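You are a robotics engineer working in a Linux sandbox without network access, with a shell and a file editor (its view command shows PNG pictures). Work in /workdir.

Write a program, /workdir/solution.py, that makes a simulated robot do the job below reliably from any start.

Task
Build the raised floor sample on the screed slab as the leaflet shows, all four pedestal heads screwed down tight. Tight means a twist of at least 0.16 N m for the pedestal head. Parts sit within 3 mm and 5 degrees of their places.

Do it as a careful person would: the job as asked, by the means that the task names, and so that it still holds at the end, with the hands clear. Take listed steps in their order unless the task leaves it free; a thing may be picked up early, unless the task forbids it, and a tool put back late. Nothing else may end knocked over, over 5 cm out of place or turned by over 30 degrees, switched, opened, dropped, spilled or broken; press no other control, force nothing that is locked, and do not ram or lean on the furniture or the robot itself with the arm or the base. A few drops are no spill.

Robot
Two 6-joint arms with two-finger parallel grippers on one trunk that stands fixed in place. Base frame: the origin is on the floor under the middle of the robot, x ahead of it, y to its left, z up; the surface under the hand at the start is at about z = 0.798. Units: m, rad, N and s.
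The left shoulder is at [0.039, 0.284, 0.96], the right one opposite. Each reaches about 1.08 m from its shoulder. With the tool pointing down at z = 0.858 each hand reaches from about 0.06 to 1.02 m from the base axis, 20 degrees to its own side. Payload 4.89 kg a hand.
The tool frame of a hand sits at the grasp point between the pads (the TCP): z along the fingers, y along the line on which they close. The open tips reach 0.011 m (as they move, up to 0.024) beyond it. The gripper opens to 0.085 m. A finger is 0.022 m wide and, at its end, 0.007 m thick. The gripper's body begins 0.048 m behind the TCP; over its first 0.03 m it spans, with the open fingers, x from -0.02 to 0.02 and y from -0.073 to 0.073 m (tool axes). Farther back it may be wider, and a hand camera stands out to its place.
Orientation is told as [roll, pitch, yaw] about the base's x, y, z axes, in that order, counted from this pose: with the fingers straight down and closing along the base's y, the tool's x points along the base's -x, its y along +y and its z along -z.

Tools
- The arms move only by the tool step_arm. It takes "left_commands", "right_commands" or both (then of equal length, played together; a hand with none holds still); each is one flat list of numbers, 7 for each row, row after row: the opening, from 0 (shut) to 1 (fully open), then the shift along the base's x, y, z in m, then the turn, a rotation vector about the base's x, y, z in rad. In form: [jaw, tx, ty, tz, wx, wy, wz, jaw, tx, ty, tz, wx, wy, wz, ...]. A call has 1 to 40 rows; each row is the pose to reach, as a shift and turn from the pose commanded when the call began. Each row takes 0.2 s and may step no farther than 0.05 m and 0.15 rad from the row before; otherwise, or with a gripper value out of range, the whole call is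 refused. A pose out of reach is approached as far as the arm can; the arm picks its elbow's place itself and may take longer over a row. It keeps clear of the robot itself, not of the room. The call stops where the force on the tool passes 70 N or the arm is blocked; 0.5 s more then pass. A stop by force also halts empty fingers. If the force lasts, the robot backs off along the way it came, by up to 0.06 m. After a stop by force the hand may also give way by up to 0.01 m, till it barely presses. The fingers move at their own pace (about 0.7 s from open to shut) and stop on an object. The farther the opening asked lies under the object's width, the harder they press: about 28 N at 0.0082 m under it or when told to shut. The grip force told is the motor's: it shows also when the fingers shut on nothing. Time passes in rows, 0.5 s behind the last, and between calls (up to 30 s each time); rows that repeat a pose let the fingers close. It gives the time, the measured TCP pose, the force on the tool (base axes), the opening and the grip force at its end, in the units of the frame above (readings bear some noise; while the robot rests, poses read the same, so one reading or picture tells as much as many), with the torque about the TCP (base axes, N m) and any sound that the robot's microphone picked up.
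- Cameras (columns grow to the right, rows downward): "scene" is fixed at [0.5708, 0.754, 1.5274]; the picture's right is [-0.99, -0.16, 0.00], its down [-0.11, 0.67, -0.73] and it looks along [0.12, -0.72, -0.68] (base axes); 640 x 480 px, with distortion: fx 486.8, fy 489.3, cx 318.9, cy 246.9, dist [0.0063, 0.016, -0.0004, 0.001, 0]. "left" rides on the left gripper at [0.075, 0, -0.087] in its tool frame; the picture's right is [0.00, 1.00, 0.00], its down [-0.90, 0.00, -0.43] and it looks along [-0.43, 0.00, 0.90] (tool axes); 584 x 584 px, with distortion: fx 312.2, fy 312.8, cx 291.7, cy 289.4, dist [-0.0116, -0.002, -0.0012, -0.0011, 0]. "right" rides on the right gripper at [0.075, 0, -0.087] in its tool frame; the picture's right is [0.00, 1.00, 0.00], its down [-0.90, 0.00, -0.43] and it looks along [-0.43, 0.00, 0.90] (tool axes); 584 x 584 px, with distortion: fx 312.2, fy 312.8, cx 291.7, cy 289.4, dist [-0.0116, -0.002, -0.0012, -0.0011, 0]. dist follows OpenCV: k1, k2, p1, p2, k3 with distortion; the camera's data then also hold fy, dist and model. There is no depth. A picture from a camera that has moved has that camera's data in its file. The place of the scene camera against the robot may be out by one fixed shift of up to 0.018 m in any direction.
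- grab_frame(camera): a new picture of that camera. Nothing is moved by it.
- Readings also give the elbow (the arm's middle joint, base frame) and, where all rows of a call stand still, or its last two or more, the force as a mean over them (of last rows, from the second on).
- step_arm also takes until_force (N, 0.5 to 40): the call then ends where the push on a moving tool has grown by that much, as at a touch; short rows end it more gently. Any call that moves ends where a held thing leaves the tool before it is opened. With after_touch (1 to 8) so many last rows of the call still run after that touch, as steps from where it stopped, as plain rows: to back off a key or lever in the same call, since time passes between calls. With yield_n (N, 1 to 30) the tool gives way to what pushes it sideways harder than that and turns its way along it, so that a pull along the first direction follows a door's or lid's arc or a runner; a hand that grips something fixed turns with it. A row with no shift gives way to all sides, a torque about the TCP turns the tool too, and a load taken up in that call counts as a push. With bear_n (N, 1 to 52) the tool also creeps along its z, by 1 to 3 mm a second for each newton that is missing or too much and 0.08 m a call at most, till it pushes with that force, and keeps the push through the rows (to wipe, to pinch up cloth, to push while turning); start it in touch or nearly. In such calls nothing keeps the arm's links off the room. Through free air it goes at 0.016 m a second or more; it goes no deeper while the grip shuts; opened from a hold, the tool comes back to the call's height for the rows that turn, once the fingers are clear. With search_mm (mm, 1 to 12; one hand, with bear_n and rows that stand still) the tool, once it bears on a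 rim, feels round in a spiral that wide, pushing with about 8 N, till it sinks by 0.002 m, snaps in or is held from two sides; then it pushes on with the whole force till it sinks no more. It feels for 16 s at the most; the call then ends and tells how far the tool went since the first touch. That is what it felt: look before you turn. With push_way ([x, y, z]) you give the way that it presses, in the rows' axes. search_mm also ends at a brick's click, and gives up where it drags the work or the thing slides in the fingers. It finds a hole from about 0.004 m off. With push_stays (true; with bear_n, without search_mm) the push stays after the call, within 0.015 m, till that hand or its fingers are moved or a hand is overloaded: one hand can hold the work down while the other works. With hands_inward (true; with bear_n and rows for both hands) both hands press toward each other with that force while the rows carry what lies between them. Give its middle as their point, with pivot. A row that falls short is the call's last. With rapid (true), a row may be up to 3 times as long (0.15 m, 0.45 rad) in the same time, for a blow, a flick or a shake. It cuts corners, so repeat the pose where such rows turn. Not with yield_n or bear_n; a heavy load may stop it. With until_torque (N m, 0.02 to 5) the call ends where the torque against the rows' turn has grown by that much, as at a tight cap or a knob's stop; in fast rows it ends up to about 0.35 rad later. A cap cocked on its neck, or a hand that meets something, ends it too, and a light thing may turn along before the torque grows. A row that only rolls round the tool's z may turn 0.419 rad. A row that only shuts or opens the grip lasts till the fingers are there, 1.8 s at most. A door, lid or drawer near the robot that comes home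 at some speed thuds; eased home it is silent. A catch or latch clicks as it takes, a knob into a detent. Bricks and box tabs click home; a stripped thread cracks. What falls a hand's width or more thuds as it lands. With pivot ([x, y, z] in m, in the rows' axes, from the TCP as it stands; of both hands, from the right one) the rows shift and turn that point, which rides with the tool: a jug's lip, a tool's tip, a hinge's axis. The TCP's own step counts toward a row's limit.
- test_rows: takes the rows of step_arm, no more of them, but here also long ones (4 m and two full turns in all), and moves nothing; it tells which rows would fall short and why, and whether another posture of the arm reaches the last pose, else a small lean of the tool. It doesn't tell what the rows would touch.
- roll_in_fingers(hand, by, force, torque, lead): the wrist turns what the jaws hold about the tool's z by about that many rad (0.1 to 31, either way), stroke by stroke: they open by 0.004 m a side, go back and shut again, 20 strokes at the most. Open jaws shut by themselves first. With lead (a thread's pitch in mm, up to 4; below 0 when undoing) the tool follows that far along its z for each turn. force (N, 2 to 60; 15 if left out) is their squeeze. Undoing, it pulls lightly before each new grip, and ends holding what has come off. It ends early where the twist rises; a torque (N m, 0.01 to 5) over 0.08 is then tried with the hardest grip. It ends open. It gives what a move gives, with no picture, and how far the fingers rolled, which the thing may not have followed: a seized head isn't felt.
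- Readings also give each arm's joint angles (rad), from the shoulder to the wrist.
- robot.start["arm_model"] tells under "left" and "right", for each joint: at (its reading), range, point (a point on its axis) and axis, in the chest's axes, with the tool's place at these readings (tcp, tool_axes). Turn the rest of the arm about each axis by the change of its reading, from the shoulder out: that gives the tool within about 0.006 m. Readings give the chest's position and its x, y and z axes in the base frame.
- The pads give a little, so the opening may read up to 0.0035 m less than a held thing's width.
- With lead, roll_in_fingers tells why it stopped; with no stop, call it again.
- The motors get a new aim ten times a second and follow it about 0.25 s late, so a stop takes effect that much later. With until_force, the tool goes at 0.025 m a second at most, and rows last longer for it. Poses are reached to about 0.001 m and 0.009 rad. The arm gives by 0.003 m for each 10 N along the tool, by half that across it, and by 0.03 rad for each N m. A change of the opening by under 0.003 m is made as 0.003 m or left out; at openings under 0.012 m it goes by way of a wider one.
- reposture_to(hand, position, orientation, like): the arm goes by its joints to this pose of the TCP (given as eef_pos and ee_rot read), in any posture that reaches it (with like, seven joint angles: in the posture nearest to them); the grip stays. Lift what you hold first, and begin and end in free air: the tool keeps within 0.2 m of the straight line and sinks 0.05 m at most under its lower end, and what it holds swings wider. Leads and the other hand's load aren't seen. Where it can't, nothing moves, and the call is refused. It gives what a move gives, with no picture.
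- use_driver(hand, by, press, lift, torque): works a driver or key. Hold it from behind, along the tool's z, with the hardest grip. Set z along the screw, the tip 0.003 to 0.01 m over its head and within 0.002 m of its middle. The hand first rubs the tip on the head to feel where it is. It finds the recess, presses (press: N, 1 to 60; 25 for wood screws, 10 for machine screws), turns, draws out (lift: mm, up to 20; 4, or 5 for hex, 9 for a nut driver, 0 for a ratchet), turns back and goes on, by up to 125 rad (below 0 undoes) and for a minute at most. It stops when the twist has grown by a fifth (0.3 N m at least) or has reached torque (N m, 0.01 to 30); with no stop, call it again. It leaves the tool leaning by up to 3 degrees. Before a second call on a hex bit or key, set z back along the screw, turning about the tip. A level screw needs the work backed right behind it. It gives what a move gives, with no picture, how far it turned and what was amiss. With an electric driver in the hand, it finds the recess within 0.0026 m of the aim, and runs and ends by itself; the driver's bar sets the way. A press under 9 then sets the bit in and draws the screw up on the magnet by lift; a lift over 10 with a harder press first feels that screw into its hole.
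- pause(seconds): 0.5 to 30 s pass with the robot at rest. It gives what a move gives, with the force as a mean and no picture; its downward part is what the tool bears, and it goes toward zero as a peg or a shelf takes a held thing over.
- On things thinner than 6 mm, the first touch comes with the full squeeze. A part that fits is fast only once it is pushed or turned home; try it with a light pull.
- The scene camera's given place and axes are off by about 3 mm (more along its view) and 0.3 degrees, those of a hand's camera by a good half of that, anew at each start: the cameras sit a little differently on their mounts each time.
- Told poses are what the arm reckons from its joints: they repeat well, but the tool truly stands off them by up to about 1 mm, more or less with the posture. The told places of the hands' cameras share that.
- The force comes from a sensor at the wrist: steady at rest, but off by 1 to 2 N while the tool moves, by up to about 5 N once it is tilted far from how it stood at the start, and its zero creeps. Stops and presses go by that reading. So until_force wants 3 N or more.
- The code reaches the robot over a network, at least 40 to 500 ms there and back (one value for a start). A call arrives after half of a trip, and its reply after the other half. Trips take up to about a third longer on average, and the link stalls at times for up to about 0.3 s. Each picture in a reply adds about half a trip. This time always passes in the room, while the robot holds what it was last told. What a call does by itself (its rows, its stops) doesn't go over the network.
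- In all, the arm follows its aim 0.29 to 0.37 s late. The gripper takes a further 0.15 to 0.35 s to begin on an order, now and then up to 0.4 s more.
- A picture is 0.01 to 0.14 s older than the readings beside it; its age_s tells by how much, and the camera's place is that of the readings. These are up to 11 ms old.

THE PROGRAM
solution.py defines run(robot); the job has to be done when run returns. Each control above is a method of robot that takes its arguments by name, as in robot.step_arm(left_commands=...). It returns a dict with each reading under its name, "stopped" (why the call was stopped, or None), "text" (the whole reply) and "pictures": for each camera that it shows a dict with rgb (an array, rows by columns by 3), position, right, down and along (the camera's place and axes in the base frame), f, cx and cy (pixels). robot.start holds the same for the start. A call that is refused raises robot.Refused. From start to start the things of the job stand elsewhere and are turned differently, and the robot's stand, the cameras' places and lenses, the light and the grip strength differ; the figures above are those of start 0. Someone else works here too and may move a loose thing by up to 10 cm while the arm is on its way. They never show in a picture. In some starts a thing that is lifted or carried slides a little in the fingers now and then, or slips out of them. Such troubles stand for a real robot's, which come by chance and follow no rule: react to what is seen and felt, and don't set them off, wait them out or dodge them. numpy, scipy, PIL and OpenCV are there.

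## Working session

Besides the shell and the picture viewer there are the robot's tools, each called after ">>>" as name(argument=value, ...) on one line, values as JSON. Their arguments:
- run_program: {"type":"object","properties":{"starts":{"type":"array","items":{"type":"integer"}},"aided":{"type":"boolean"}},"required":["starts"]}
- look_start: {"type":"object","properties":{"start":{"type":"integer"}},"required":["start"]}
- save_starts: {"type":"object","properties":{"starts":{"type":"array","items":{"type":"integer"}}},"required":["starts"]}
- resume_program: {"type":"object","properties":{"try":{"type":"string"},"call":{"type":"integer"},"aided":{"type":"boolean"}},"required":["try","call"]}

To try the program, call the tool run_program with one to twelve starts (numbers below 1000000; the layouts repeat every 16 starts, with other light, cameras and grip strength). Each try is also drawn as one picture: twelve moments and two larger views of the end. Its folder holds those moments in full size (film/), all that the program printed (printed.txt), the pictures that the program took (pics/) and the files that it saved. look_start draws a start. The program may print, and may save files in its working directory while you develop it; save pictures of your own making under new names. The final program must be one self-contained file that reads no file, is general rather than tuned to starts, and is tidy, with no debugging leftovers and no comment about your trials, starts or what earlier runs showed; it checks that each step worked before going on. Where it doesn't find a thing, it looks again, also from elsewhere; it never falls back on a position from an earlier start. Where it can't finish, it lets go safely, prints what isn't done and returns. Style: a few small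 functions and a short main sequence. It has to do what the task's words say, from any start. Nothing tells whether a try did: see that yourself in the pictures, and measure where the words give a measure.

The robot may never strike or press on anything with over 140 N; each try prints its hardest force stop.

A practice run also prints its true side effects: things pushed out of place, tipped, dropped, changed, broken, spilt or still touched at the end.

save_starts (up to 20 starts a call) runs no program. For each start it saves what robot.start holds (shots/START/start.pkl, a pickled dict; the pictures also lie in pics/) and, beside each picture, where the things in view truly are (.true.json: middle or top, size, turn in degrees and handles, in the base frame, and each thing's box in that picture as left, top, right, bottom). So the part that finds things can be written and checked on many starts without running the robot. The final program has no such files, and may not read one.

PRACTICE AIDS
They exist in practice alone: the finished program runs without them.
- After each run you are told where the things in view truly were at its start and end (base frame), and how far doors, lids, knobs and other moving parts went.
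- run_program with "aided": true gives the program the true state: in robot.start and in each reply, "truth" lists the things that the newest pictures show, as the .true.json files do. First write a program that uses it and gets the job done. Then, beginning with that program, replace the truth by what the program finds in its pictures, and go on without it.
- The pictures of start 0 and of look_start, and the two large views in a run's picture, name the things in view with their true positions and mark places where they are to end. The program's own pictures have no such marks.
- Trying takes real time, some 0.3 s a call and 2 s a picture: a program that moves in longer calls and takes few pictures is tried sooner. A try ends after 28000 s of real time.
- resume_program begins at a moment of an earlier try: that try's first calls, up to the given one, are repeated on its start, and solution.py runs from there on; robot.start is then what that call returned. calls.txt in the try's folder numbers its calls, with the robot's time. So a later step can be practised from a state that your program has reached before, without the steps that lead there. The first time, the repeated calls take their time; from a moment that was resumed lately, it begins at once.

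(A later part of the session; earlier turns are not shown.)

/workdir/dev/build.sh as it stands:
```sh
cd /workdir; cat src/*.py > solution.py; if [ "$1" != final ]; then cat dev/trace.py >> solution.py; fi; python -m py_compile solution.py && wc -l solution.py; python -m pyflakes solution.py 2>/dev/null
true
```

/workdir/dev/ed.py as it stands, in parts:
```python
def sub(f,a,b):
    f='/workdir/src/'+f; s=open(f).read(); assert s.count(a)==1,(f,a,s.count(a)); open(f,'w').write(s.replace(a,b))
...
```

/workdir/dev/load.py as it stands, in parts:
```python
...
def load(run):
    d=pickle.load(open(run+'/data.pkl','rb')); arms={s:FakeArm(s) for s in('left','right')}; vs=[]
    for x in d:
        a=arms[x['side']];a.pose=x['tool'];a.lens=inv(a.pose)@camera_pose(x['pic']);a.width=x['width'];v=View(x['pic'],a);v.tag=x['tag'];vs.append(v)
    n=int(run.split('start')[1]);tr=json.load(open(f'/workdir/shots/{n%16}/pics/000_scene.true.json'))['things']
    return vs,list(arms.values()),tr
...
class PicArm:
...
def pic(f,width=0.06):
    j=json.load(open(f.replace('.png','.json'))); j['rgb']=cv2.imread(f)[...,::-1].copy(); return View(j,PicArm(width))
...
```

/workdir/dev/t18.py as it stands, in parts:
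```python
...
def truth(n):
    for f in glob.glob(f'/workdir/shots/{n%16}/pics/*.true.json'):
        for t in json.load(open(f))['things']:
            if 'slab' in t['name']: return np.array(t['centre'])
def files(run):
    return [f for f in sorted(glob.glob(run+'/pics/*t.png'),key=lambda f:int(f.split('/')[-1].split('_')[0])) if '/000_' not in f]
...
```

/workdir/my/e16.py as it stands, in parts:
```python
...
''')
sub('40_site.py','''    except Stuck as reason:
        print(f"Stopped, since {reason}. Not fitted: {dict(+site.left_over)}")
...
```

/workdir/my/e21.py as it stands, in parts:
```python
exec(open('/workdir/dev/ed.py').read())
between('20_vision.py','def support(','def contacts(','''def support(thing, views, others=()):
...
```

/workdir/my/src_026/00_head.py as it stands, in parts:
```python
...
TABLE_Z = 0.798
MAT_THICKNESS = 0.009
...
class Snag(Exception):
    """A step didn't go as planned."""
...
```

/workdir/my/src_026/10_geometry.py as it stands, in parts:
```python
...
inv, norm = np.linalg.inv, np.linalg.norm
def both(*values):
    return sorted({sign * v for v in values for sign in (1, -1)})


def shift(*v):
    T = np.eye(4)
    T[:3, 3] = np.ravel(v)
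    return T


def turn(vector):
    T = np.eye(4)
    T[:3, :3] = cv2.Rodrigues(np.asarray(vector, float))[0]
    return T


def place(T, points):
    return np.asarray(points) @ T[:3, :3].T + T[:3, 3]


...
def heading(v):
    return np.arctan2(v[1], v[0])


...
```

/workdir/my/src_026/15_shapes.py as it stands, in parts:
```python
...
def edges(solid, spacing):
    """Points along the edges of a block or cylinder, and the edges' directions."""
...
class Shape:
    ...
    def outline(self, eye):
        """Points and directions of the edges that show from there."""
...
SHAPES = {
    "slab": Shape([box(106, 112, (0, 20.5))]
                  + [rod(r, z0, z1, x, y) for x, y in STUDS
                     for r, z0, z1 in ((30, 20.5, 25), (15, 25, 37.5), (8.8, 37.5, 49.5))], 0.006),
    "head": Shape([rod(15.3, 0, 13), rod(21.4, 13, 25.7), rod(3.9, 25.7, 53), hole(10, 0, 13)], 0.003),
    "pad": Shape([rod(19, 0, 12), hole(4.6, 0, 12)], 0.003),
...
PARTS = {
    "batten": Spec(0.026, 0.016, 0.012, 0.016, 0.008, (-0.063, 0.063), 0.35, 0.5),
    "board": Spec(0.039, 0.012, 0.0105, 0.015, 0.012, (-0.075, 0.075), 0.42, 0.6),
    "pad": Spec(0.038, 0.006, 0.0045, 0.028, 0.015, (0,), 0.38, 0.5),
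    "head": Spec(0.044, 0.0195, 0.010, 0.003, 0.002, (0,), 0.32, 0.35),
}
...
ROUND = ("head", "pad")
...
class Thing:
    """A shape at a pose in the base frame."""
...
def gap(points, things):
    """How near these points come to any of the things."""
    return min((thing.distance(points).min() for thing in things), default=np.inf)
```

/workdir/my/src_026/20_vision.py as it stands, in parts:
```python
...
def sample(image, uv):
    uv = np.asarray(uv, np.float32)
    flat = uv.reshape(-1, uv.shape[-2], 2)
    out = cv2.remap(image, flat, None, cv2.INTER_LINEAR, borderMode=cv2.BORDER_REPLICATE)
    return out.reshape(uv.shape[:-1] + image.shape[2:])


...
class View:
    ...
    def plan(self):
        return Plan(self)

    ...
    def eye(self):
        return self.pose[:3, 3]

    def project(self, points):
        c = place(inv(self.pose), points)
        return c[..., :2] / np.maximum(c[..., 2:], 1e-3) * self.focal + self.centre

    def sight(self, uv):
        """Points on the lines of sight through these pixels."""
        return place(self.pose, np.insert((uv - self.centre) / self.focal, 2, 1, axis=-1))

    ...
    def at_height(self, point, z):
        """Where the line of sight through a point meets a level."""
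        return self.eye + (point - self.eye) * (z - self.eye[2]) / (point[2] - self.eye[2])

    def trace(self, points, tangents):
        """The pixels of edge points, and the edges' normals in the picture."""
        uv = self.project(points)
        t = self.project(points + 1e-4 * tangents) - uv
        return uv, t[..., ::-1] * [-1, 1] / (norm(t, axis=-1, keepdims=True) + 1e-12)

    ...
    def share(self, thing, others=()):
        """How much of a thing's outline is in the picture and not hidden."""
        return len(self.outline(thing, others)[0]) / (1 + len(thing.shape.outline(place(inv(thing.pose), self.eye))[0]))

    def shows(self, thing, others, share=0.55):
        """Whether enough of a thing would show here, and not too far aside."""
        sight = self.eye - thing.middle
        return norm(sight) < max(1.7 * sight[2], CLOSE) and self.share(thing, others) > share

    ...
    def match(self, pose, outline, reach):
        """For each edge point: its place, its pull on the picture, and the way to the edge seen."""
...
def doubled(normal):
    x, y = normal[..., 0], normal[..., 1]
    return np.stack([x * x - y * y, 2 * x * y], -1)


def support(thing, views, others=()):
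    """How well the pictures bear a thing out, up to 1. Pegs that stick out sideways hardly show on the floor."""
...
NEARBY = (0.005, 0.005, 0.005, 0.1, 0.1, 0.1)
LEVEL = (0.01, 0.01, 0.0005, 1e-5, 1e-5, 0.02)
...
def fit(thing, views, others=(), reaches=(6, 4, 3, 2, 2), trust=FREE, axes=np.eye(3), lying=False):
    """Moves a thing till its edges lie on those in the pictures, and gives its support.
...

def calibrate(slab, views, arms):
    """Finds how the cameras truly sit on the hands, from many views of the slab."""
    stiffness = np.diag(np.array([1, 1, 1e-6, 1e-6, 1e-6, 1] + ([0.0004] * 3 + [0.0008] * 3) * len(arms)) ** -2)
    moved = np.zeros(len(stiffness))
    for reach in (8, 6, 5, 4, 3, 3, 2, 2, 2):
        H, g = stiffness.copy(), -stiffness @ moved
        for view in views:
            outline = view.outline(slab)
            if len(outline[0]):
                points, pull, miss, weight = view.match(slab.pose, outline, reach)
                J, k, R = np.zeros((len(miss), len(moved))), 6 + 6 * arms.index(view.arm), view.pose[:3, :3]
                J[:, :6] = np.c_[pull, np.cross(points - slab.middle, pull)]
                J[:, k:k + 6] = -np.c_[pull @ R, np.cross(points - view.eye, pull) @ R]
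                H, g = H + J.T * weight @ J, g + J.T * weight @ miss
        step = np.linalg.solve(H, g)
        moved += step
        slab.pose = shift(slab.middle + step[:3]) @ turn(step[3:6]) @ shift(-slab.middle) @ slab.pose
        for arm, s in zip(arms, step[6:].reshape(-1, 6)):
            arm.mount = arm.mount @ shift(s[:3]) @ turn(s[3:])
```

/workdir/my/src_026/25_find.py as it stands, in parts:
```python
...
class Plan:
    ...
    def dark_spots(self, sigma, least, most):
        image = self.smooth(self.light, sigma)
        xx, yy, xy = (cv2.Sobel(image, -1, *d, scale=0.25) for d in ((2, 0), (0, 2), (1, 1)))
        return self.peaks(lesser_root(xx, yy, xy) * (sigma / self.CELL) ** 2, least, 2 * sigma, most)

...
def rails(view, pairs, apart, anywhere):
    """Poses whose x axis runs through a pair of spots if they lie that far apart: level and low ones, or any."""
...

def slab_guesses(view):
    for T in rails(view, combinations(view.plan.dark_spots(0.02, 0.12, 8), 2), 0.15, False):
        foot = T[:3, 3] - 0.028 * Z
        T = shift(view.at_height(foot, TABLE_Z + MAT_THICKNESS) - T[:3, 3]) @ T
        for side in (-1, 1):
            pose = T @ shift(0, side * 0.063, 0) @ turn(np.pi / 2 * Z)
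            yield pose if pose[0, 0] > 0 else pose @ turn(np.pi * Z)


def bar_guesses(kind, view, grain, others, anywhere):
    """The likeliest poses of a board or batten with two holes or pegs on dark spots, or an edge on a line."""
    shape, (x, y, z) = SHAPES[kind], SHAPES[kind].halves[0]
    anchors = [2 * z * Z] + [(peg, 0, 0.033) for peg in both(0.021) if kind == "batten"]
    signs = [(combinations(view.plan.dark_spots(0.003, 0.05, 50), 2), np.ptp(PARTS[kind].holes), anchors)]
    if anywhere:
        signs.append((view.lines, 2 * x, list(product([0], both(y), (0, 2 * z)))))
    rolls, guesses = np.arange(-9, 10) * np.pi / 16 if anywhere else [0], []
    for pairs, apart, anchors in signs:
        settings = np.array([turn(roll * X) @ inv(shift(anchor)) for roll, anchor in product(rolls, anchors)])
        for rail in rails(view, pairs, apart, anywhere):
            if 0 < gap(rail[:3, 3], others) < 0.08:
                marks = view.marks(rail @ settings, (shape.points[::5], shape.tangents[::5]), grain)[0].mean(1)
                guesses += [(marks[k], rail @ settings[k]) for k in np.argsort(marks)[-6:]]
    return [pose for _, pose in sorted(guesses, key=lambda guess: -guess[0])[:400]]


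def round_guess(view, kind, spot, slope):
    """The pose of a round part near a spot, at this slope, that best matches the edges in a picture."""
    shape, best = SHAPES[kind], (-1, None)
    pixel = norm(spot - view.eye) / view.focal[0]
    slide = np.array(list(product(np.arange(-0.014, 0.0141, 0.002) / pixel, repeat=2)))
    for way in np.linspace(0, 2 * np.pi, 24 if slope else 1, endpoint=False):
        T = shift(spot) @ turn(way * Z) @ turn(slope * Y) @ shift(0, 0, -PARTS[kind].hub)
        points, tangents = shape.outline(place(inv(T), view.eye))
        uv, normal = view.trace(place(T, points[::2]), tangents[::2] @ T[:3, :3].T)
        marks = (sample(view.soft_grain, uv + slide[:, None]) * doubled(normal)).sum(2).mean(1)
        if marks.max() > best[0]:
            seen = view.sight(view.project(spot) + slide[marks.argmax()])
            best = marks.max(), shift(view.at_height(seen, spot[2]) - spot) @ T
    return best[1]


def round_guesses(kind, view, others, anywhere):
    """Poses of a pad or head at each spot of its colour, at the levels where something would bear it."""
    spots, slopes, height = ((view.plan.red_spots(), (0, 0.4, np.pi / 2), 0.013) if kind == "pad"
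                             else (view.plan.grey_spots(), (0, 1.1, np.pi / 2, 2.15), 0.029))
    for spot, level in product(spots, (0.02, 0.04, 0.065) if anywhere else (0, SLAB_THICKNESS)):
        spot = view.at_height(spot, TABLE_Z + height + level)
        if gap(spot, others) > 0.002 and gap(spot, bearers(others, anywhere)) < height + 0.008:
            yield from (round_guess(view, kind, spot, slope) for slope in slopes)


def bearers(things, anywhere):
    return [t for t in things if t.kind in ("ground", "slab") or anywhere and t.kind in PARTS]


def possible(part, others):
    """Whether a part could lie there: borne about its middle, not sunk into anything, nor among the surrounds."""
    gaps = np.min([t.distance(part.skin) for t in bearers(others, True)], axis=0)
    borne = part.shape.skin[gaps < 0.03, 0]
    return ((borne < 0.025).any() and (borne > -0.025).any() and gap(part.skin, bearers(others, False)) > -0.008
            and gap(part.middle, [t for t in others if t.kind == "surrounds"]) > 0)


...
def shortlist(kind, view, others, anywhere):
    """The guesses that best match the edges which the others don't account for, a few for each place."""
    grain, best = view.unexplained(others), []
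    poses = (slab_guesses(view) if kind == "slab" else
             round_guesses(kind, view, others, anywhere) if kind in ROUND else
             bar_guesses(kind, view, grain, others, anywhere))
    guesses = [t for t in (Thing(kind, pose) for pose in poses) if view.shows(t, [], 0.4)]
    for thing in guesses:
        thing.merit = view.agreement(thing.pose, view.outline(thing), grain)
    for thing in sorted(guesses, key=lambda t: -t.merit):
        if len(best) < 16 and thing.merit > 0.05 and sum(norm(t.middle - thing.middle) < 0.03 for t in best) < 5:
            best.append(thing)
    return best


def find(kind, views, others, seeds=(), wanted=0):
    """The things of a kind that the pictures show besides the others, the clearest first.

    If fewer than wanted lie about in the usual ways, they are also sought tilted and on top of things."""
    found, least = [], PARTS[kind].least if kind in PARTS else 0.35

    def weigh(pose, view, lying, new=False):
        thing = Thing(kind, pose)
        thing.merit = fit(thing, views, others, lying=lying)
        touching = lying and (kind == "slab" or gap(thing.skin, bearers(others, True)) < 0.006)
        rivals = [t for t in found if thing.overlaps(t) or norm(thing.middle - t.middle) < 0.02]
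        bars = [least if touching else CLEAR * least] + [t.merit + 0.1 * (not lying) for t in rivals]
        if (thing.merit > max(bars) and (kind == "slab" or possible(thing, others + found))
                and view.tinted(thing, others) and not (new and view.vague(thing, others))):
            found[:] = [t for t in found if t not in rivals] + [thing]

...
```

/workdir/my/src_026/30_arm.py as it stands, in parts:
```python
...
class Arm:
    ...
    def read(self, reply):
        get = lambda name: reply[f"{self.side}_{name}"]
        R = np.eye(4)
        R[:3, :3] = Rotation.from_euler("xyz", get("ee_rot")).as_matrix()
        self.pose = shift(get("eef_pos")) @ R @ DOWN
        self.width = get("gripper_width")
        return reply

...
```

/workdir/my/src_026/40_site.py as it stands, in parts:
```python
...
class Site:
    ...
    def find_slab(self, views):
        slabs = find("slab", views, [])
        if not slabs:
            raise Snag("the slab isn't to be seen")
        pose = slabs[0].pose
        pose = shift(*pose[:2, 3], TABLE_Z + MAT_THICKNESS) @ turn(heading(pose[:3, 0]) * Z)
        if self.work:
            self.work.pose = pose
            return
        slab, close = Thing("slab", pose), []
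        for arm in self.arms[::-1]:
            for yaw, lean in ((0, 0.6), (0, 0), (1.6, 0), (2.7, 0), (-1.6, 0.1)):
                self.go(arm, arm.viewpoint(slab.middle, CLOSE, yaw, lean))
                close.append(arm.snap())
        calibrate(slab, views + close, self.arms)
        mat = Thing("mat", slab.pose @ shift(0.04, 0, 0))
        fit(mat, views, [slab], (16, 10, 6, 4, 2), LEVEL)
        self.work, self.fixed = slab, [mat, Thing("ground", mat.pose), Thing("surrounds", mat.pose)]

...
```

```bash
cd /workdir; cat dev/ed.py; python - <<'E'
exec(open('/workdir/dev/ed.py').read())
import re
p='/workdir/src/25_find.py'; s=open(p).read()
a=s.index('def slab_guesses(view):'); b=s.index('def bar_guesses(')
s=s[:a]+'''def best_slid(view, kind, poses, spot):
    """Of these poses of a thing at a spot, each slid about a little, the one that best matches a picture's edges."""
    best, pixel = (-1, None), norm(spot - view.eye) / view.focal[0]
    slide = np.array(list(product(np.arange(-0.014, 0.0141, 0.002) / pixel, repeat=2)))
    for T in poses:
        points, tangents = SHAPES[kind].outline(place(inv(T), view.eye))
        uv, normal = view.trace(place(T, points[::2]), tangents[::2] @ T[:3, :3].T)
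        marks = (sample(view.soft_grain, uv + slide[:, None]) * doubled(normal)).sum(2).mean(1)
        if marks.max() > best[0]:
            seen = view.sight(view.project(spot) + slide[marks.argmax()])
            best = marks.max(), shift(view.at_height(seen, spot[2]) - spot) @ T
    return best[1]


def slab_guesses(view):
    """Poses of the slab with two of its pedestal feet on dark spots."""
    for T, side in product(rails(view, combinations(view.plan.dark_spots(0.02, 0.12, 8), 2), 0.15, False), (-1, 1)):
        T = shift(view.at_height(T[:3, 3] - 0.028 * Z, TABLE_Z + MAT_THICKNESS) - T[:3, 3]) @ T
        T = T @ shift(0, side * 0.063, 0) @ turn(np.pi / 2 * Z)
        T = T if T[0, 0] > 0 else T @ turn(np.pi * Z)
        if view.shows(Thing("slab", T), [], 0.4):
            yield best_slid(view, "slab", [T @ turn(yaw * Z) for yaw in both(0, 0.025, 0.05)], T[:3, 3])


def locate_slab(views):
    """The slab as the picture that shows it best has it; None if no picture shows it clearly."""
    slabs = []
    for view in views:
        for slab in (Thing("slab", pose) for pose in slab_guesses(view)):
            slab.merit = fit(slab, [view], trust=LEVEL) * view.share(slab) ** 0.5
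            slabs.append(slab)
    return max((slab for slab in slabs if slab.merit > 0.0), key=lambda slab: slab.merit, default=None)


'''+s[b:]
a=s.index('def round_guess(view'); b=s.index('def round_guesses(')
s=s[:a]+s[b:]
s=s.replace('''            yield from (round_guess(view, kind, spot, slope) for slope in slopes)
''','''            for slope in slopes:
                poses = [shift(spot) @ turn(way * Z) @ turn(slope * Y) @ shift(-PARTS[kind].hub * Z)
                         for way in np.linspace(0, 2 * np.pi, 24 if slope else 1, endpoint=False)]
                yield best_slid(view, kind, poses, spot)
''')
s=s.replace('''    poses = (slab_guesses(view) if kind == "slab" else
             round_guesses(kind, view, others, anywhere) if kind in ROUND else
''','''    poses = (round_guesses(kind, view, others, anywhere) if kind in ROUND else
''')
s=s.replace('''    found, least = [], PARTS[kind].least if kind in PARTS else 0.35
''','''    found, least = [], PARTS[kind].least
''')
s=s.replace('''touching = lying and (kind == "slab" or gap(thing.skin, bearers(others, True)) < 0.006)''','''touching = lying and gap(thing.skin, bearers(others, True)) < 0.006''')
s=s.replace('''(kind == "slab" or possible(thing, others + found))''','''possible(thing, others + found)''')
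s=s.replace('"""The things of a kind that the pictures show besides','"""The parts of a kind that the pictures show besides')
open(p,'w').write(s)
E
cat > dev/t19.py <<'E'
exec(open('/workdir/dev/t18.py').read().split("def job")[0])
def job(a):
    run,k=a
    views=[pic(f,0.085) for f in files(run)[12*k:12*k+12]]
    tr=truth(int(run.split('start')[1])); out=[]
    for mode,trust in (('LEVEL',LEVEL),('NEARBY',NEARBY)):
        R=[]
        for i,view in enumerate(views):
            if not hasattr(view,'g'): view.g=list(slab_guesses(view))
            for pose in view.g:
                s=Thing('slab',pose); m=fit(s,[view],trust=trust); R.append((m,view.share(s),s.middle,heading(s.pose[:3,0]),i))
        out.append(R)
    return run[14:],k,tr,out
if __name__=='__main__':
    jobs=[(r,0) for r in sorted(glob.glob('/workdir/runs/0*')) if r[14:17] in '010 013 014 015 016 017 018 019 026 027 028'.split()]+[('/workdir/runs/028_start115',k) for k in (1,2,3)]
    with Pool(2) as p: R=p.map(job,jobs,1)
    pickle.dump(R,open('/workdir/my/slab.pkl','wb'))
E
time OMP_NUM_THREADS=1 python dev/t19.py
cat > dev/t20.py <<'E'
import pickle,numpy as np
R=pickle.load(open('/workdir/my/slab.pkl','rb'))
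for mode in (0,1):
  for pw in (0,0.5,1):
    good,bad,err,n=[],[],[],[]
    for run,k,tr,out in R:
        L=out[mode]; best=max(L,key=lambda r:r[0]*r[1]**pw); m=best[2]
        if tr is None: tr=np.array([np.round((m[0]-.002)/.05)*.05+.002,np.round(m[1]/.05)*.05,0])
        ok=lambda r:np.linalg.norm((r[2]-tr)[:2])<0.015 and abs(r[3])<0.1
        good.append(best[0]*best[1]**pw*ok(best)); bad.append(max([r[0]*r[1]**pw for r in L if not ok(r)],default=0)); err.append(1000*np.linalg.norm((m-tr)[:2])); n.append(sum(ok(r) and r[0]*r[1]**pw>0.35 for r in L))
    print(mode,pw,'good',np.round(np.percentile(good,[0,5,50]),2),'bad',np.round(np.percentile(bad,[50,95,100]),2),'err',np.round(np.percentile(err,[50,95,100]),1),'n',np.percentile(n,[0,5,50]))
E
python dev/t20.py
```

```text
def sub(f,a,b):
    f='/workdir/src/'+f; s=open(f).read(); assert s.count(a)==1,(f,a,s.count(a)); open(f,'w').write(s.replace(a,b))
def between(f,a,b,new):
    f='/workdir/src/'+f; s=open(f).read(); i=s.index(a); j=s.index(b,i) if b else len(s); open(f,'w').write(s[:i]+new+s[j:])
0 0 good [0.58 0.59 0.65] bad [0.31 0.4  0.45] err [1.8 4.1 5.4] n [4. 4. 6.]
0 0.5 good [0.52 0.54 0.6 ] bad [0.28 0.32 0.34] err [1.8 4.1 5.4] n [4. 4. 6.]
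0 1 good [0.49 0.52 0.59] bad [0.25 0.29 0.31] err [1.7 4.1 5.4] n [4. 4. 5.]
1 0 good [0.58 0.59 0.65] bad [0.33 0.41 0.43] err [1.9 4.3 5.4] n [4. 4. 6.]
1 0.5 good [0.53 0.55 0.6 ] bad [0.28 0.32 0.34] err [1.7 4.3 5.4] n [4. 4. 6.]
1 1 good [0.5  0.52 0.59] bad [0.26 0.29 0.31] err [1.7 4.3 5.4] n [4. 4. 5.]
real	2m49.805s
user	5m29.304s
sys	0m4.802s
```

```bash
cd /workdir; python - <<'E'
exec(open('/workdir/dev/ed.py').read())
sub('25_find.py','* view.share(slab) ** 0.5','* view.share(slab)')
sub('25_find.py','if slab.merit > 0.0)','if slab.merit > 0.38)')
sub('40_site.py','''        slabs = find("slab", views, [])
        if not slabs:
            raise Snag("the slab isn't to be seen")
        pose = slabs[0].pose
        pose = shift(*pose[:2, 3], TABLE_Z + MAT_THICKNESS) @ turn(heading(pose[:3, 0]) * Z)
        if self.work:
            self.work.pose = pose
            return
        slab, close = Thing("slab", pose), []
''','''        slab, close = locate_slab(views), []
        if not slab:
            raise Snag("the slab isn't to be seen")
        slab.pose = shift(*slab.pose[:2, 3], TABLE_Z + MAT_THICKNESS) @ turn(heading(slab.pose[:3, 0]) * Z)
        if self.work:
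            self.work.pose = slab.pose
            return
''')
E
cat > dev/t21.py <<'E'
exec(open('/workdir/dev/t18.py').read().split("def job")[0])
import inspect
src=open('/workdir/src/20_vision.py').read(); src=src[src.index('def calibrate'):]
SCHED={'old':'(8, 6, 5, 4, 3, 3, 2, 2, 2)','wide':'(14, 11, 8, 6, 5, 4, 3, 3, 2, 2, 2)'}
for k,v in SCHED.items(): exec(re.sub(r'for reach in \(.*\):',f'for reach in {v}:',src).replace('def calibrate','def cal_'+k))
def job(a):
    run,k=a; fs=files(run); k2=4 if run.endswith('028_start115') else 1
    fs=fs[12*k:12*k+12]+fs[12*k2:12*k2+10]
    arms={s:PicArm(0.085) for s in ('left','right')}
    views=[pic(f,0.085) for f in fs]
    for v,f in zip(views,fs): v.arm=arms['left' if 'left' in f else 'right']
    s=locate_slab(views[:12]); tr=truth(int(run.split('start')[1])); m=s.middle
    if tr is None: tr=np.array([np.round((m[0]-.002)/.05)*.05+.002,np.round(m[1]/.05)*.05,0])
    P=shift(*s.pose[:2,3],TABLE_Z+MAT_THICKNESS)@turn(heading(s.pose[:3,0])*Z); out={}
    for name,off in (('old',0),('wide',0),('wide',1),('old',1)):
        for a in arms.values(): a.mount=np.eye(4)
        s.pose=shift(off*0.003*(m-tr)*[1,1,0]/norm((m-tr)[:2]))@P
        globals()['cal_'+name](s,views,list(arms.values()))
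        out[name,off]=(1000*norm((s.middle-tr)[:2]),min(support(s,[v for v in views[12:] if v.arm is a]) for a in arms.values()))
    return run[14:],k,out
if __name__=='__main__':
    jobs=[(r,0) for r in sorted(glob.glob('/workdir/runs/0*')) if r[14:17] in '014 015 016 017 018 019 026 027 028'.split()]+[('/workdir/runs/028_start115',k) for k in (1,2,3)]
    with Pool(2) as p: R=p.map(job,jobs,1)
    for key in R[0][2]:
        e=np.array([r[2][key] for r in R]); print(key,'err',np.round(np.percentile(e[:,0],[50,90,100]),1),'support',np.round(np.percentile(e[:,1],[0,5,50]),2),[(r[0],np.round(r[2][key],2).tolist()) for r in sorted(R,key=lambda r:r[2][key][1])[:3]])
E
time OMP_NUM_THREADS=1 python dev/t21.py
```

```text
('old', 0) err [0.8 1.2 1.9] support [0.46 0.52 0.58] [('027_start108', [1.86, 0.46]), ('015_start73', [1.04, 0.5]), ('027_start109', [1.0, 0.5])]
('wide', 0) err [0.8 1.2 1.6] support [0.53 0.54 0.58] [('027_start109', [0.77, 0.53]), ('027_start112', [0.96, 0.53]), ('027_start108', [1.19, 0.54])]
('wide', 1) err [0.8 1.2 1.6] support [0.52 0.54 0.58] [('027_start109', [0.9, 0.52]), ('015_start73', [0.94, 0.53]), ('027_start108', [1.56, 0.53])]
('old', 1) err [0.9 1.8 4.5] support [0.27 0.33 0.58] [('018_start91', [2.17, 0.27]), ('027_start109', [3.74, 0.29]), ('017_start87', [2.49, 0.31])]
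real	4m7.571s
user	7m59.100s
sys	0m2.410s
```

```bash
cd /workdir; python - <<'E'
exec(open('/workdir/dev/ed.py').read())
sub('20_vision.py','for reach in (8, 6, 5, 4, 3, 3, 2, 2, 2):','for reach in (14, 11, 8, 6, 5, 4, 3, 3, 2, 2, 2):')
E
cat dev/r5.sh; cat dev/t5.py | head -30; grep -n "slab" dev/trace.py | head
```

```text
export OMP_NUM_THREADS=1; (python dev/t5.py 0 1 2 3 4 5 6 7 > my/o1 2>&1 &  python dev/t5.py 8 9 10 11 12 13 14 15 > my/o2 2>&1; wait); cat my/o1 my/o2 > my/o
grep -E "MISS|Error|line" my/o
for k in batten board pad head; do echo "== $k"; grep -E "$k.*FALSE" my/o | sort -k3,3nr | head -6;  grep -E "$k.*ok" my/o | sort -k3,3n | head -8; echo worst; grep -E "$k.*ok" my/o | sort -k8,8nr | head -4;  grep -E "$k.*ok" my/o | grep -vE " -?[012]deg"; grep -E "$k [0-9]+s" my/o | awk '{printf "%s ",$3}'; echo; done
exec(open('dev/load.py').read())
cv2.setNumThreads(1)
NAME={'slab':'slab','head':'head','pad':'pad','batten':'batten','board':'floorboard'}
def colour(t,vs,others):
    out=[]
    for v in vs:
        P=place(t.pose,t.shape.core[::3]);P=P[v.sees(P,others)]
        if len(P)>10: out.append(np.median(np.log(np.maximum(sample(v.image,v.project(P)[None])[0],0)+10),0))
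    if not out: return '-'
    o=np.array(out);r,g,b=o.T
    return f'warm {np.median(r-b):.2f}({(r-b).min():.2f},{(r-b).max():.2f}) red {np.median(r-2*g+b):.2f}({(r-2*g+b).min():.2f}) L {o.mean():.1f}'
for k in map(int,sys.argv[1:]):
    run=RUNS[k];vs,arms,tr=load(run);sv=[v for v in vs if v.tag=='survey'];t0=time.time()
    c=[t for t in tr if 'slab' in t['name']][0]['centre']
    slab=Thing('slab',shift(c[0],c[1],.807));calibrate(slab,vs,arms);mat=Thing('mat',slab.pose@shift(.04,0,0));things=[slab,Thing('surrounds',mat.pose),Thing('ground',mat.pose)]
    print(run,'mat',support(mat,sv,[slab]),'slab',[round(t.merit,2) for t in find('slab',sv,[])])
    for kind in('batten','board','pad','head'):
        t1=time.time();T=[t for t in tr if NAME[kind] in t['name']];f=find(kind,sv,things,wanted=len(T))
        used=set()
        for t in f:
            d=[norm(t.middle-x['centre']) for x in T];j=int(np.argmin(d));P=t.skin;gp=min((P[:,2]-.798).min(),mat.distance(P).min())
            if d[j]<.02: used.add(j);w=f"ok {d[j]*1000:.1f}mm {np.degrees(angle(t.axis,Z))-T[j]['tilt']:.0f}deg"
            else: w=f'FALSE {(t.middle-slab.pose[:3,3]).round(2)}'
            print(f'  {k} {kind} {t.merit:.2f} n=0 gap {gp*1000:.1f}  {w}')
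        print(f'  {k} {kind} {time.time()-t1:.0f}s',''.join(f" MISS{x['centre']}" for j,x in enumerate(T) if j not in used),flush=True);things+=f[:len(T)]
6:_NAME = {'slab': 'slab', 'head': 'head', 'pad': 'pad', 'batten': 'batten', 'board': 'floorboard'}
16:    m = t.middle if t.kind != 'slab' else place(t.pose, .025 * Z)
48:_wrap(Site, 'survey', lambda o, s, *a: f"slab {_r(s.work.pose[:3, 3])} {dict(Counter(p.kind for p in s.loose))}")
```

```bash
cd /workdir; sed -i "s/\[round(t.merit,2) for t in find('slab',sv,\[\])\]/locate_slab(sv).merit/" dev/t5.py; cp my/o my/o_prev; time bash dev/r5.sh | grep -v "^  [0-9]* [a-z]* [0-9.]* n=0.* ok" ; grep -c " ok " my/o my/o_prev; grep -c FALSE my/o; for k in batten board pad head; do grep -E "$k.*ok" my/o | sort -k3,3n | head -3; done
```

```text
== batten
worst
7s 7s 5s 6s 7s 6s 7s 7s 6s 5s 6s 9s 7s 8s 5s 6s 
== board
worst
3s 3s 3s 3s 3s 3s 3s 3s 2s 2s 3s 3s 3s 3s 3s 3s 
== pad
worst
1s 1s 1s 1s 1s 1s 1s 1s 1s 1s 1s 1s 1s 1s 1s 1s 
== head
worst
17s 18s 18s 16s 16s 13s 16s 18s 15s 16s 16s 17s 18s 19s 17s 17s 
my/o:240
my/o_prev:240
0
  11 batten 0.56 n=0 gap -0.5  ok 1.9mm 0deg
  11 batten 0.57 n=0 gap -0.7  ok 1.4mm 1deg
  9 batten 0.60 n=0 gap -0.6  ok 1.6mm 1deg
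  0 board 0.68 n=0 gap -0.3  ok 0.7mm 0deg
  14 board 0.68 n=0 gap -0.6  ok 0.7mm -3deg
  10 board 0.71 n=0 gap -0.2  ok 1.0mm 0deg
  2 pad 0.62 n=0 gap -0.5  ok 1.3mm -0deg
  2 pad 0.62 n=0 gap -0.6  ok 1.0mm 1deg
  14 pad 0.63 n=0 gap -0.4  ok 0.9mm -0deg
  9 head 0.36 n=0 gap -0.6  ok 2.3mm -1deg
  1 head 0.40 n=0 gap -0.2  ok 2.1mm 1deg
  13 head 0.40 n=0 gap -0.1  ok 1.6mm 0deg
real	4m18.306s
user	8m28.200s
sys	0m1.119s
```

```bash
cd /workdir; bash dev/build.sh final; awk 'length>120' solution.py; rm -rf my/src_029; cp -r src my/src_029
```

```text
1534 solution.py
```

>>> run_program(starts=[115,119,120,121,122,123])

```text
start 115: the program ran to its end; ended at 1079 s after 361 calls; force stops 0; side effects: none; picture: runs/029_start115/film.png
truly, at the start (base frame, m): rubber pad middle [0.495, -0.045, 0.811], turned -41.0 degrees; rubber pad middle [0.576, -0.209, 0.813], turned -63.0 degrees; rubber pad middle [0.64, -0.12, 0.813], turned -176.0 degrees; rubber pad middle [0.841, 0.081, 0.813], turned 70.0 degrees; pegged batten middle [0.652, -0.006, 0.826], turned -90.0 degrees; pegged batten middle [0.652, -0.062, 0.826], turned -90.0 degrees; drilled floorboard middle [0.537, 0.402, 0.814], turned -90.0 degrees; drilled floorboard middle [0.606, 0.402, 0.814], turned -90.0 degrees; drilled floorboard middle [0.675, 0.402, 0.814], turned -90.0 degrees; drilled floorboard middle [0.744, 0.402, 0.814], turned -90.0 degrees; drilled floorboard middle [0.813, 0.402, 0.814], turned -91.0 degrees; pedestal head middle [0.858, -0.18, 0.829], turned 150.0 degrees; pedestal head middle [0.42, -0.192, 0.82], turned -164.0 degrees; pedestal head middle [0.702, -0.126, 0.834], turned -90.0 degrees; pedestal head middle [0.841, -0.091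, 0.829], turned 173.0 degrees; screed slab middle [0.652, 0.15, 0.832], turned -90.0 degrees
truly, at the end (base frame, m): rubber pad middle [0.589, 0.225, 0.877], turned -63.0 degrees; rubber pad middle [0.588, 0.075, 0.877], turned -173.0 degrees; rubber pad middle [0.714, 0.074, 0.877], turned 65.0 degrees; pegged batten middle [0.652, 0.225, 0.903], turned -90.0 degrees; pegged batten middle [0.652, 0.075, 0.903], turned -90.0 degrees; drilled floorboard middle [0.736, 0.15, 0.915], turned -90.0 degrees; drilled floorboard middle [0.694, 0.15, 0.915], turned -90.0 degrees; drilled floorboard middle [0.652, 0.15, 0.915], turned -90.0 degrees; drilled floorboard middle [0.568, 0.15, 0.915], turned -90.0 degrees; drilled floorboard middle [0.611, 0.151, 0.915], turned -90.0 degrees; pedestal head middle [0.589, 0.225, 0.872], turned 71.0 degrees; pedestal head middle [0.714, 0.075, 0.872], turned -88.0 degrees; pedestal head middle [0.588, 0.075, 0.872], turned 143.0 degrees; screed slab middle [0.651, 0.15, 0.832], turned -90.0 degrees; cream work board middle [0.692, 0.15, 0.802], turned -90.0 degrees
The floor sample is built.

start 119: the program ran to its end; ended at 1143 s after 383 calls; force stops 0; side effects: none; picture: runs/029_start119/film.png
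truly, at the start (base frame, m): rubber pad middle [0.787, -0.207, 0.813], turned 112.0 degrees; rubber pad middle [0.685, -0.449, 0.804], turned 84.0 degrees; rubber pad middle [0.876, -0.201, 0.813], turned 83.0 degrees; rubber pad middle [1.022, -0.33, 0.813], turned -39.0 degrees; pegged batten middle [0.806, -0.322, 0.826], turned -78.0 degrees; pegged batten middle [0.802, -0.262, 0.826], turned -90.0 degrees; drilled floorboard middle [0.649, 0.238, 0.814], turned 105.0 degrees; drilled floorboard middle [0.756, 0.202, 0.814], turned -90.0 degrees; drilled floorboard middle [0.825, 0.202, 0.814], turned -90.0 degrees; drilled floorboard middle [0.894, 0.202, 0.814], turned -90.0 degrees; drilled floorboard middle [0.996, 0.122, 0.814], turned 90.0 degrees; pedestal head middle [0.653, -0.327, 0.829], turned -38.0 degrees; pedestal head middle [0.795, -0.416, 0.829], turned -107.0 degrees; pedestal head middle [0.938, -0.529, 0.824], turned 134.0 degrees; pedestal head middle [0.957, -0.292, 0.829], turned -174.0 degrees; screed slab middle [0.802, -0.05, 0.832], turned -90.0 degrees
truly, at the end (base frame, m): rubber pad middle [0.865, 0.024, 0.877], turned 74.0 degrees; rubber pad middle [0.738, -0.125, 0.877], turned 89.0 degrees; rubber pad middle [0.864, -0.126, 0.877], turned 86.0 degrees; rubber pad middle [0.738, 0.025, 0.877], turned -40.0 degrees; pegged batten middle [0.801, 0.025, 0.903], turned -90.0 degrees; pegged batten middle [0.802, -0.125, 0.903], turned -90.0 degrees; drilled floorboard middle [0.843, -0.05, 0.915], turned 90.0 degrees; drilled floorboard middle [0.885, -0.049, 0.915], turned -90.0 degrees; drilled floorboard middle [0.76, -0.05, 0.915], turned -90.0 degrees; drilled floorboard middle [0.802, -0.05, 0.915], turned -90.0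 degrees; drilled floorboard middle [0.718, -0.05, 0.915], turned 90.0 degrees; pedestal head middle [0.864, 0.025, 0.872], turned -20.0 degrees; pedestal head middle [0.864, -0.125, 0.872], turned 164.0 degrees; pedestal head middle [0.738, 0.025, 0.872], turned -169.0 degrees; pedestal head middle [0.738, -0.125, 0.872], turned -111.0 degrees; screed slab middle [0.801, -0.05, 0.832], turned -90.0 degrees
The floor sample is built.

start 120: the program ran to its end; ended at 1221 s after 371 calls; force stops 0; side effects: none; picture: runs/029_start120/film.png
truly, at the start (base frame, m): rubber pad middle [0.497, -0.227, 0.813], turned 106.0 degrees; rubber pad middle [0.735, -0.194, 0.813], turned -10.0 degrees; rubber pad middle [0.818, -0.158, 0.813], turned -123.0 degrees; rubber pad middle [0.805, -0.036, 0.813], turned -5.0 degrees; pegged batten middle [0.602, -0.006, 0.826], turned -90.0 degrees; pegged batten middle [0.624, -0.061, 0.826], turned 89.0 degrees; drilled floorboard middle [0.469, 0.464, 0.814], turned 102.0 degrees; drilled floorboard middle [0.556, 0.402, 0.814], turned -90.0 degrees; drilled floorboard middle [0.614, 0.444, 0.814], turned 93.0 degrees; drilled floorboard middle [0.697, 0.454, 0.814], turned 95.0 degrees; drilled floorboard middle [0.782, 0.488, 0.814], turned 83.0 degrees; pedestal head middle [0.759, 0.059, 0.829], turned -124.0 degrees; pedestal head middle [0.577, -0.126, 0.834], turned -90.0 degrees; pedestal head middle [0.803, -0.327, 0.82], turned 86.0 degrees; pedestal head middle [0.75, 0.15, 0.829], turned -4.0 degrees; screed slab middle [0.602, 0.15, 0.832], turned -90.0 degrees
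truly, at the end (base frame, m): rubber pad middle [0.663, 0.075, 0.877], turned 99.0 degrees; rubber pad middle [0.537, 0.075, 0.877], turned -9.0 degrees; rubber pad middle [0.539, 0.225, 0.877], turned -127.0 degrees; rubber pad middle [0.665, 0.224, 0.877], turned -1.0 degrees; pegged batten middle [0.601, 0.074, 0.903], turned -91.0 degrees; pegged batten middle [0.603, 0.225, 0.903], turned 89.0 degrees; drilled floorboard middle [0.602, 0.149, 0.915], turned 90.0 degrees; drilled floorboard middle [0.56, 0.15, 0.915], turned -91.0 degrees; drilled floorboard middle [0.518, 0.15, 0.915], turned 90.0 degrees; drilled floorboard middle [0.644, 0.149, 0.915], turned 90.0 degrees; drilled floorboard middle [0.686, 0.148, 0.915], turned 90.0 degrees; pedestal head middle [0.539, 0.226, 0.872], turned 100.0 degrees; pedestal head middle [0.665, 0.224, 0.872], turned -87.0 degrees; pedestal head middle [0.538, 0.076, 0.872], turned 110.0 degrees; pedestal head middle [0.664, 0.074, 0.872], turned -44.0 degrees; screed slab middle [0.601, 0.15, 0.832], turned -91.0 degrees
The floor sample is built.

start 121: the program ran to its end; ended at 1250 s after 382 calls; force stops 0; side effects: none; picture: runs/029_start121/film.png
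truly, at the start (base frame, m): rubber pad middle [0.603, -0.279, 0.813], turned 108.0 degrees; rubber pad middle [0.679, -0.299, 0.804], turned 46.0 degrees; rubber pad middle [0.636, -0.206, 0.813], turned -138.0 degrees; rubber pad middle [0.921, -0.218, 0.813], turned -130.0 degrees; pegged batten middle [0.702, -0.056, 0.826], turned -90.0 degrees; pegged batten middle [0.702, -0.112, 0.826], turned -90.0 degrees; drilled floorboard middle [0.539, 0.172, 0.812], turned 83.0 degrees; drilled floorboard middle [0.656, 0.352, 0.814], turned -90.0 degrees; drilled floorboard middle [0.725, 0.352, 0.814], turned -90.0 degrees; drilled floorboard middle [0.794, 0.352, 0.814], turned -90.0 degrees; drilled floorboard middle [0.863, 0.352, 0.814], turned -91.0 degrees; pedestal head middle [0.739, -0.183, 0.829], turned -110.0 degrees; pedestal head middle [0.837, -0.175, 0.829], turned 43.0 degrees; pedestal head middle [0.901, -0.097, 0.829], turned 21.0 degrees; pedestal head middle [0.872, 0.052, 0.829], turned -51.0 degrees; screed slab middle [0.702, 0.1, 0.832], turned -90.0 degrees
truly, at the end (base frame, m): rubber pad middle [0.765, 0.025, 0.877], turned 106.0 degrees; rubber pad middle [0.638, 0.025, 0.877], turned 45.0 degrees; rubber pad middle [0.638, 0.175, 0.877], turned -123.0 degrees; pegged batten middle [0.702, 0.025, 0.903], turned -90.0 degrees; pegged batten middle [0.702, 0.175, 0.903], turned -90.0 degrees; drilled floorboard middle [0.618, 0.101, 0.915], turned 90.0 degrees; drilled floorboard middle [0.786, 0.101, 0.915], turned -89.0 degrees; drilled floorboard middle [0.702, 0.1, 0.915], turned -90.0 degrees; drilled floorboard middle [0.744, 0.1, 0.915], turned -90.0 degrees; drilled floorboard middle [0.66, 0.1, 0.915], turned -90.0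 degrees; pedestal head middle [0.765, 0.025, 0.872], turned -75.0 degrees; pedestal head middle [0.638, 0.175, 0.872], turned -40.0 degrees; pedestal head middle [0.639, 0.025, 0.872], turned -96.0 degrees; screed slab middle [0.702, 0.1, 0.832], turned -90.0 degrees; cream work board middle [0.742, 0.1, 0.802], turned -90.0 degrees
The floor sample is built.

start 122: the program ran to its end; ended at 1266 s after 393 calls; force stops 0; side effects: none; picture: runs/029_start122/film.png
truly, at the start (base frame, m): rubber pad middle [0.596, -0.36, 0.813], turned 178.0 degrees; rubber pad middle [0.847, -0.224, 0.813], turned 84.0 degrees; rubber pad middle [0.78, -0.291, 0.813], turned -2.0 degrees; rubber pad middle [0.883, -0.388, 0.811], turned 157.0 degrees; pegged batten middle [0.695, -0.193, 0.826], turned -119.0 degrees; pegged batten middle [0.907, 0.0, 0.826], turned 179.0 degrees; drilled floorboard middle [0.542, 0.244, 0.811], turned 89.0 degrees; drilled floorboard middle [0.616, 0.261, 0.814], turned -98.0 degrees; drilled floorboard middle [0.736, 0.236, 0.814], turned 90.0 degrees; drilled floorboard middle [0.794, 0.252, 0.814], turned -90.0 degrees; drilled floorboard middle [0.863, 0.252, 0.814], turned -91.0 degrees; pedestal head middle [0.552, -0.121, 0.829], turned 73.0 degrees; pedestal head middle [0.423, -0.211, 0.816], turned -15.0 degrees; pedestal head middle [0.915, -0.274, 0.829], turned 108.0 degrees; pedestal head middle [0.861, -0.156, 0.829], turned -78.0 degrees; screed slab middle [0.702, 0.0, 0.832], turned -90.0 degrees
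truly, at the end (base frame, m): rubber pad middle [0.638, -0.074, 0.877], turned -179.0 degrees; rubber pad middle [0.64, 0.077, 0.877], turned 89.0 degrees; rubber pad middle [0.764, -0.076, 0.877], turned 143.0 degrees; pegged batten middle [0.704, 0.075, 0.903], turned -91.0 degrees; pegged batten middle [0.702, -0.075, 0.903], turned -91.0 degrees; drilled floorboard middle [0.702, 0.001, 0.915], turned 89.0 degrees; drilled floorboard middle [0.786, 0.0, 0.915], turned -91.0 degrees; drilled floorboard middle [0.618, 0.002, 0.915], turned 89.0 degrees; drilled floorboard middle [0.661, 0.001, 0.915], turned -91.0 degrees; drilled floorboard middle [0.745, 0.0, 0.915], turned -91.0 degrees; pedestal head middle [0.638, -0.074, 0.872], turned 115.0 degrees; pedestal head middle [0.764, -0.076, 0.872], turned 101.0 degrees; pedestal head middle [0.64, 0.076, 0.872], turned -55.0 degrees; screed slab middle [0.702, 0.0, 0.832], turned -91.0 degrees; cream work board middle [0.742, 0.0, 0.802], turned -90.0 degrees
The floor sample is built.

start 123: the program ran to its end; ended at 1172 s after 374 calls; force stops 0; side effects: none; picture: runs/029_start123/film.png
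truly, at the start (base frame, m): rubber pad middle [0.792, -0.284, 0.813], turned 77.0 degrees; rubber pad middle [0.929, -0.322, 0.813], turned -109.0 degrees; rubber pad middle [0.922, -0.017, 0.813], turned -14.0 degrees; rubber pad middle [0.861, -0.3, 0.813], turned -116.0 degrees; pegged batten middle [0.752, -0.106, 0.826], turned -90.0 degrees; pegged batten middle [0.801, -0.165, 0.826], turned 84.0 degrees; drilled floorboard middle [0.607, 0.193, 0.814], turned -94.0 degrees; drilled floorboard middle [0.706, 0.302, 0.814], turned -90.0 degrees; drilled floorboard middle [0.775, 0.302, 0.814], turned -90.0 degrees; drilled floorboard middle [0.844, 0.302, 0.814], turned -90.0 degrees; drilled floorboard middle [0.949, 0.208, 0.814], turned -84.0 degrees; pedestal head middle [0.599, 0.049, 0.829], turned -104.0 degrees; pedestal head middle [0.959, -0.255, 0.829], turned -138.0 degrees; pedestal head middle [0.596, -0.166, 0.82], turned -168.0 degrees; pedestal head middle [0.953, -0.093, 0.829], turned -146.0 degrees; screed slab middle [0.752, 0.05, 0.832], turned -90.0 degrees
truly, at the end (base frame, m): rubber pad middle [0.689, -0.025, 0.877], turned -105.0 degrees; rubber pad middle [0.814, -0.025, 0.877], turned -122.0 degrees; pegged batten middle [0.752, -0.025, 0.903], turned -90.0 degrees; pegged batten middle [0.751, 0.125, 0.903], turned 90.0 degrees; drilled floorboard middle [0.835, 0.05, 0.915], turned -90.0 degrees; drilled floorboard middle [0.793, 0.05, 0.915], turned -90.0 degrees; drilled floorboard middle [0.71, 0.049, 0.915], turned -90.0 degrees; drilled floorboard middle [0.752, 0.05, 0.915], turned -90.0 degrees; drilled floorboard middle [0.667, 0.05, 0.915], turned -90.0 degrees; pedestal head middle [0.815, -0.025, 0.872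], turned -6.0 degrees; pedestal head middle [0.689, -0.025, 0.872], turned -139.0 degrees; pedestal head middle [0.688, 0.125, 0.872], turned -59.0 degrees; screed slab middle [0.752, 0.05, 0.832], turned -90.0 degrees; cream work board middle [0.792, 0.05, 0.802], turned -90.0 degrees
The floor sample is built.
```

```bash
cd /workdir; python - <<'E'
import glob,re,numpy as np
R=[]
for r in sorted(glob.glob('runs/01[3-9]*')+glob.glob('runs/026*')):
    L=[(int(m[1]),float(m[2]),float(m[3]),float(m[4]),float(m[5])) for l in open(r+'/log.txt') for m in [re.match(r'\[(\d+) t\d+\] measure_work True ([\d.]+) \[([-\d.]+), ([-\d.]+), [-\d.]+\] yaw ([-\d.]+)',l)] if m]
    if len(L)<20: continue
    A=np.array(L); a=np.median(A[:2,2:],0); b=np.median(A[-14:,2:],0)
    R.append((r[5:],*np.round(b-a,2)))
R.sort(key=lambda r:-(np.hypot(r[1],r[2])+1.7*abs(r[3])))
for r in R[:8]: print(r[0],*r[1:])
print(len(R),np.percentile([abs(r[3]) for r in R],[50,90,100]))
E
```

```text
015_start72 1.4 2.7 1.01
019_start97 -0.5 1.85 1.06
026_start105 0.85 2.25 0.5
026_start101 0.75 1.5 0.84
013_start60 -1.3 -0.2 -0.91
016_start80 -0.3 0.3 -1.38
018_start94 1.15 -1.1 -0.54
013_start58 1.3 1.8 0.16
47 [0.2   0.702 1.38 ]
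```

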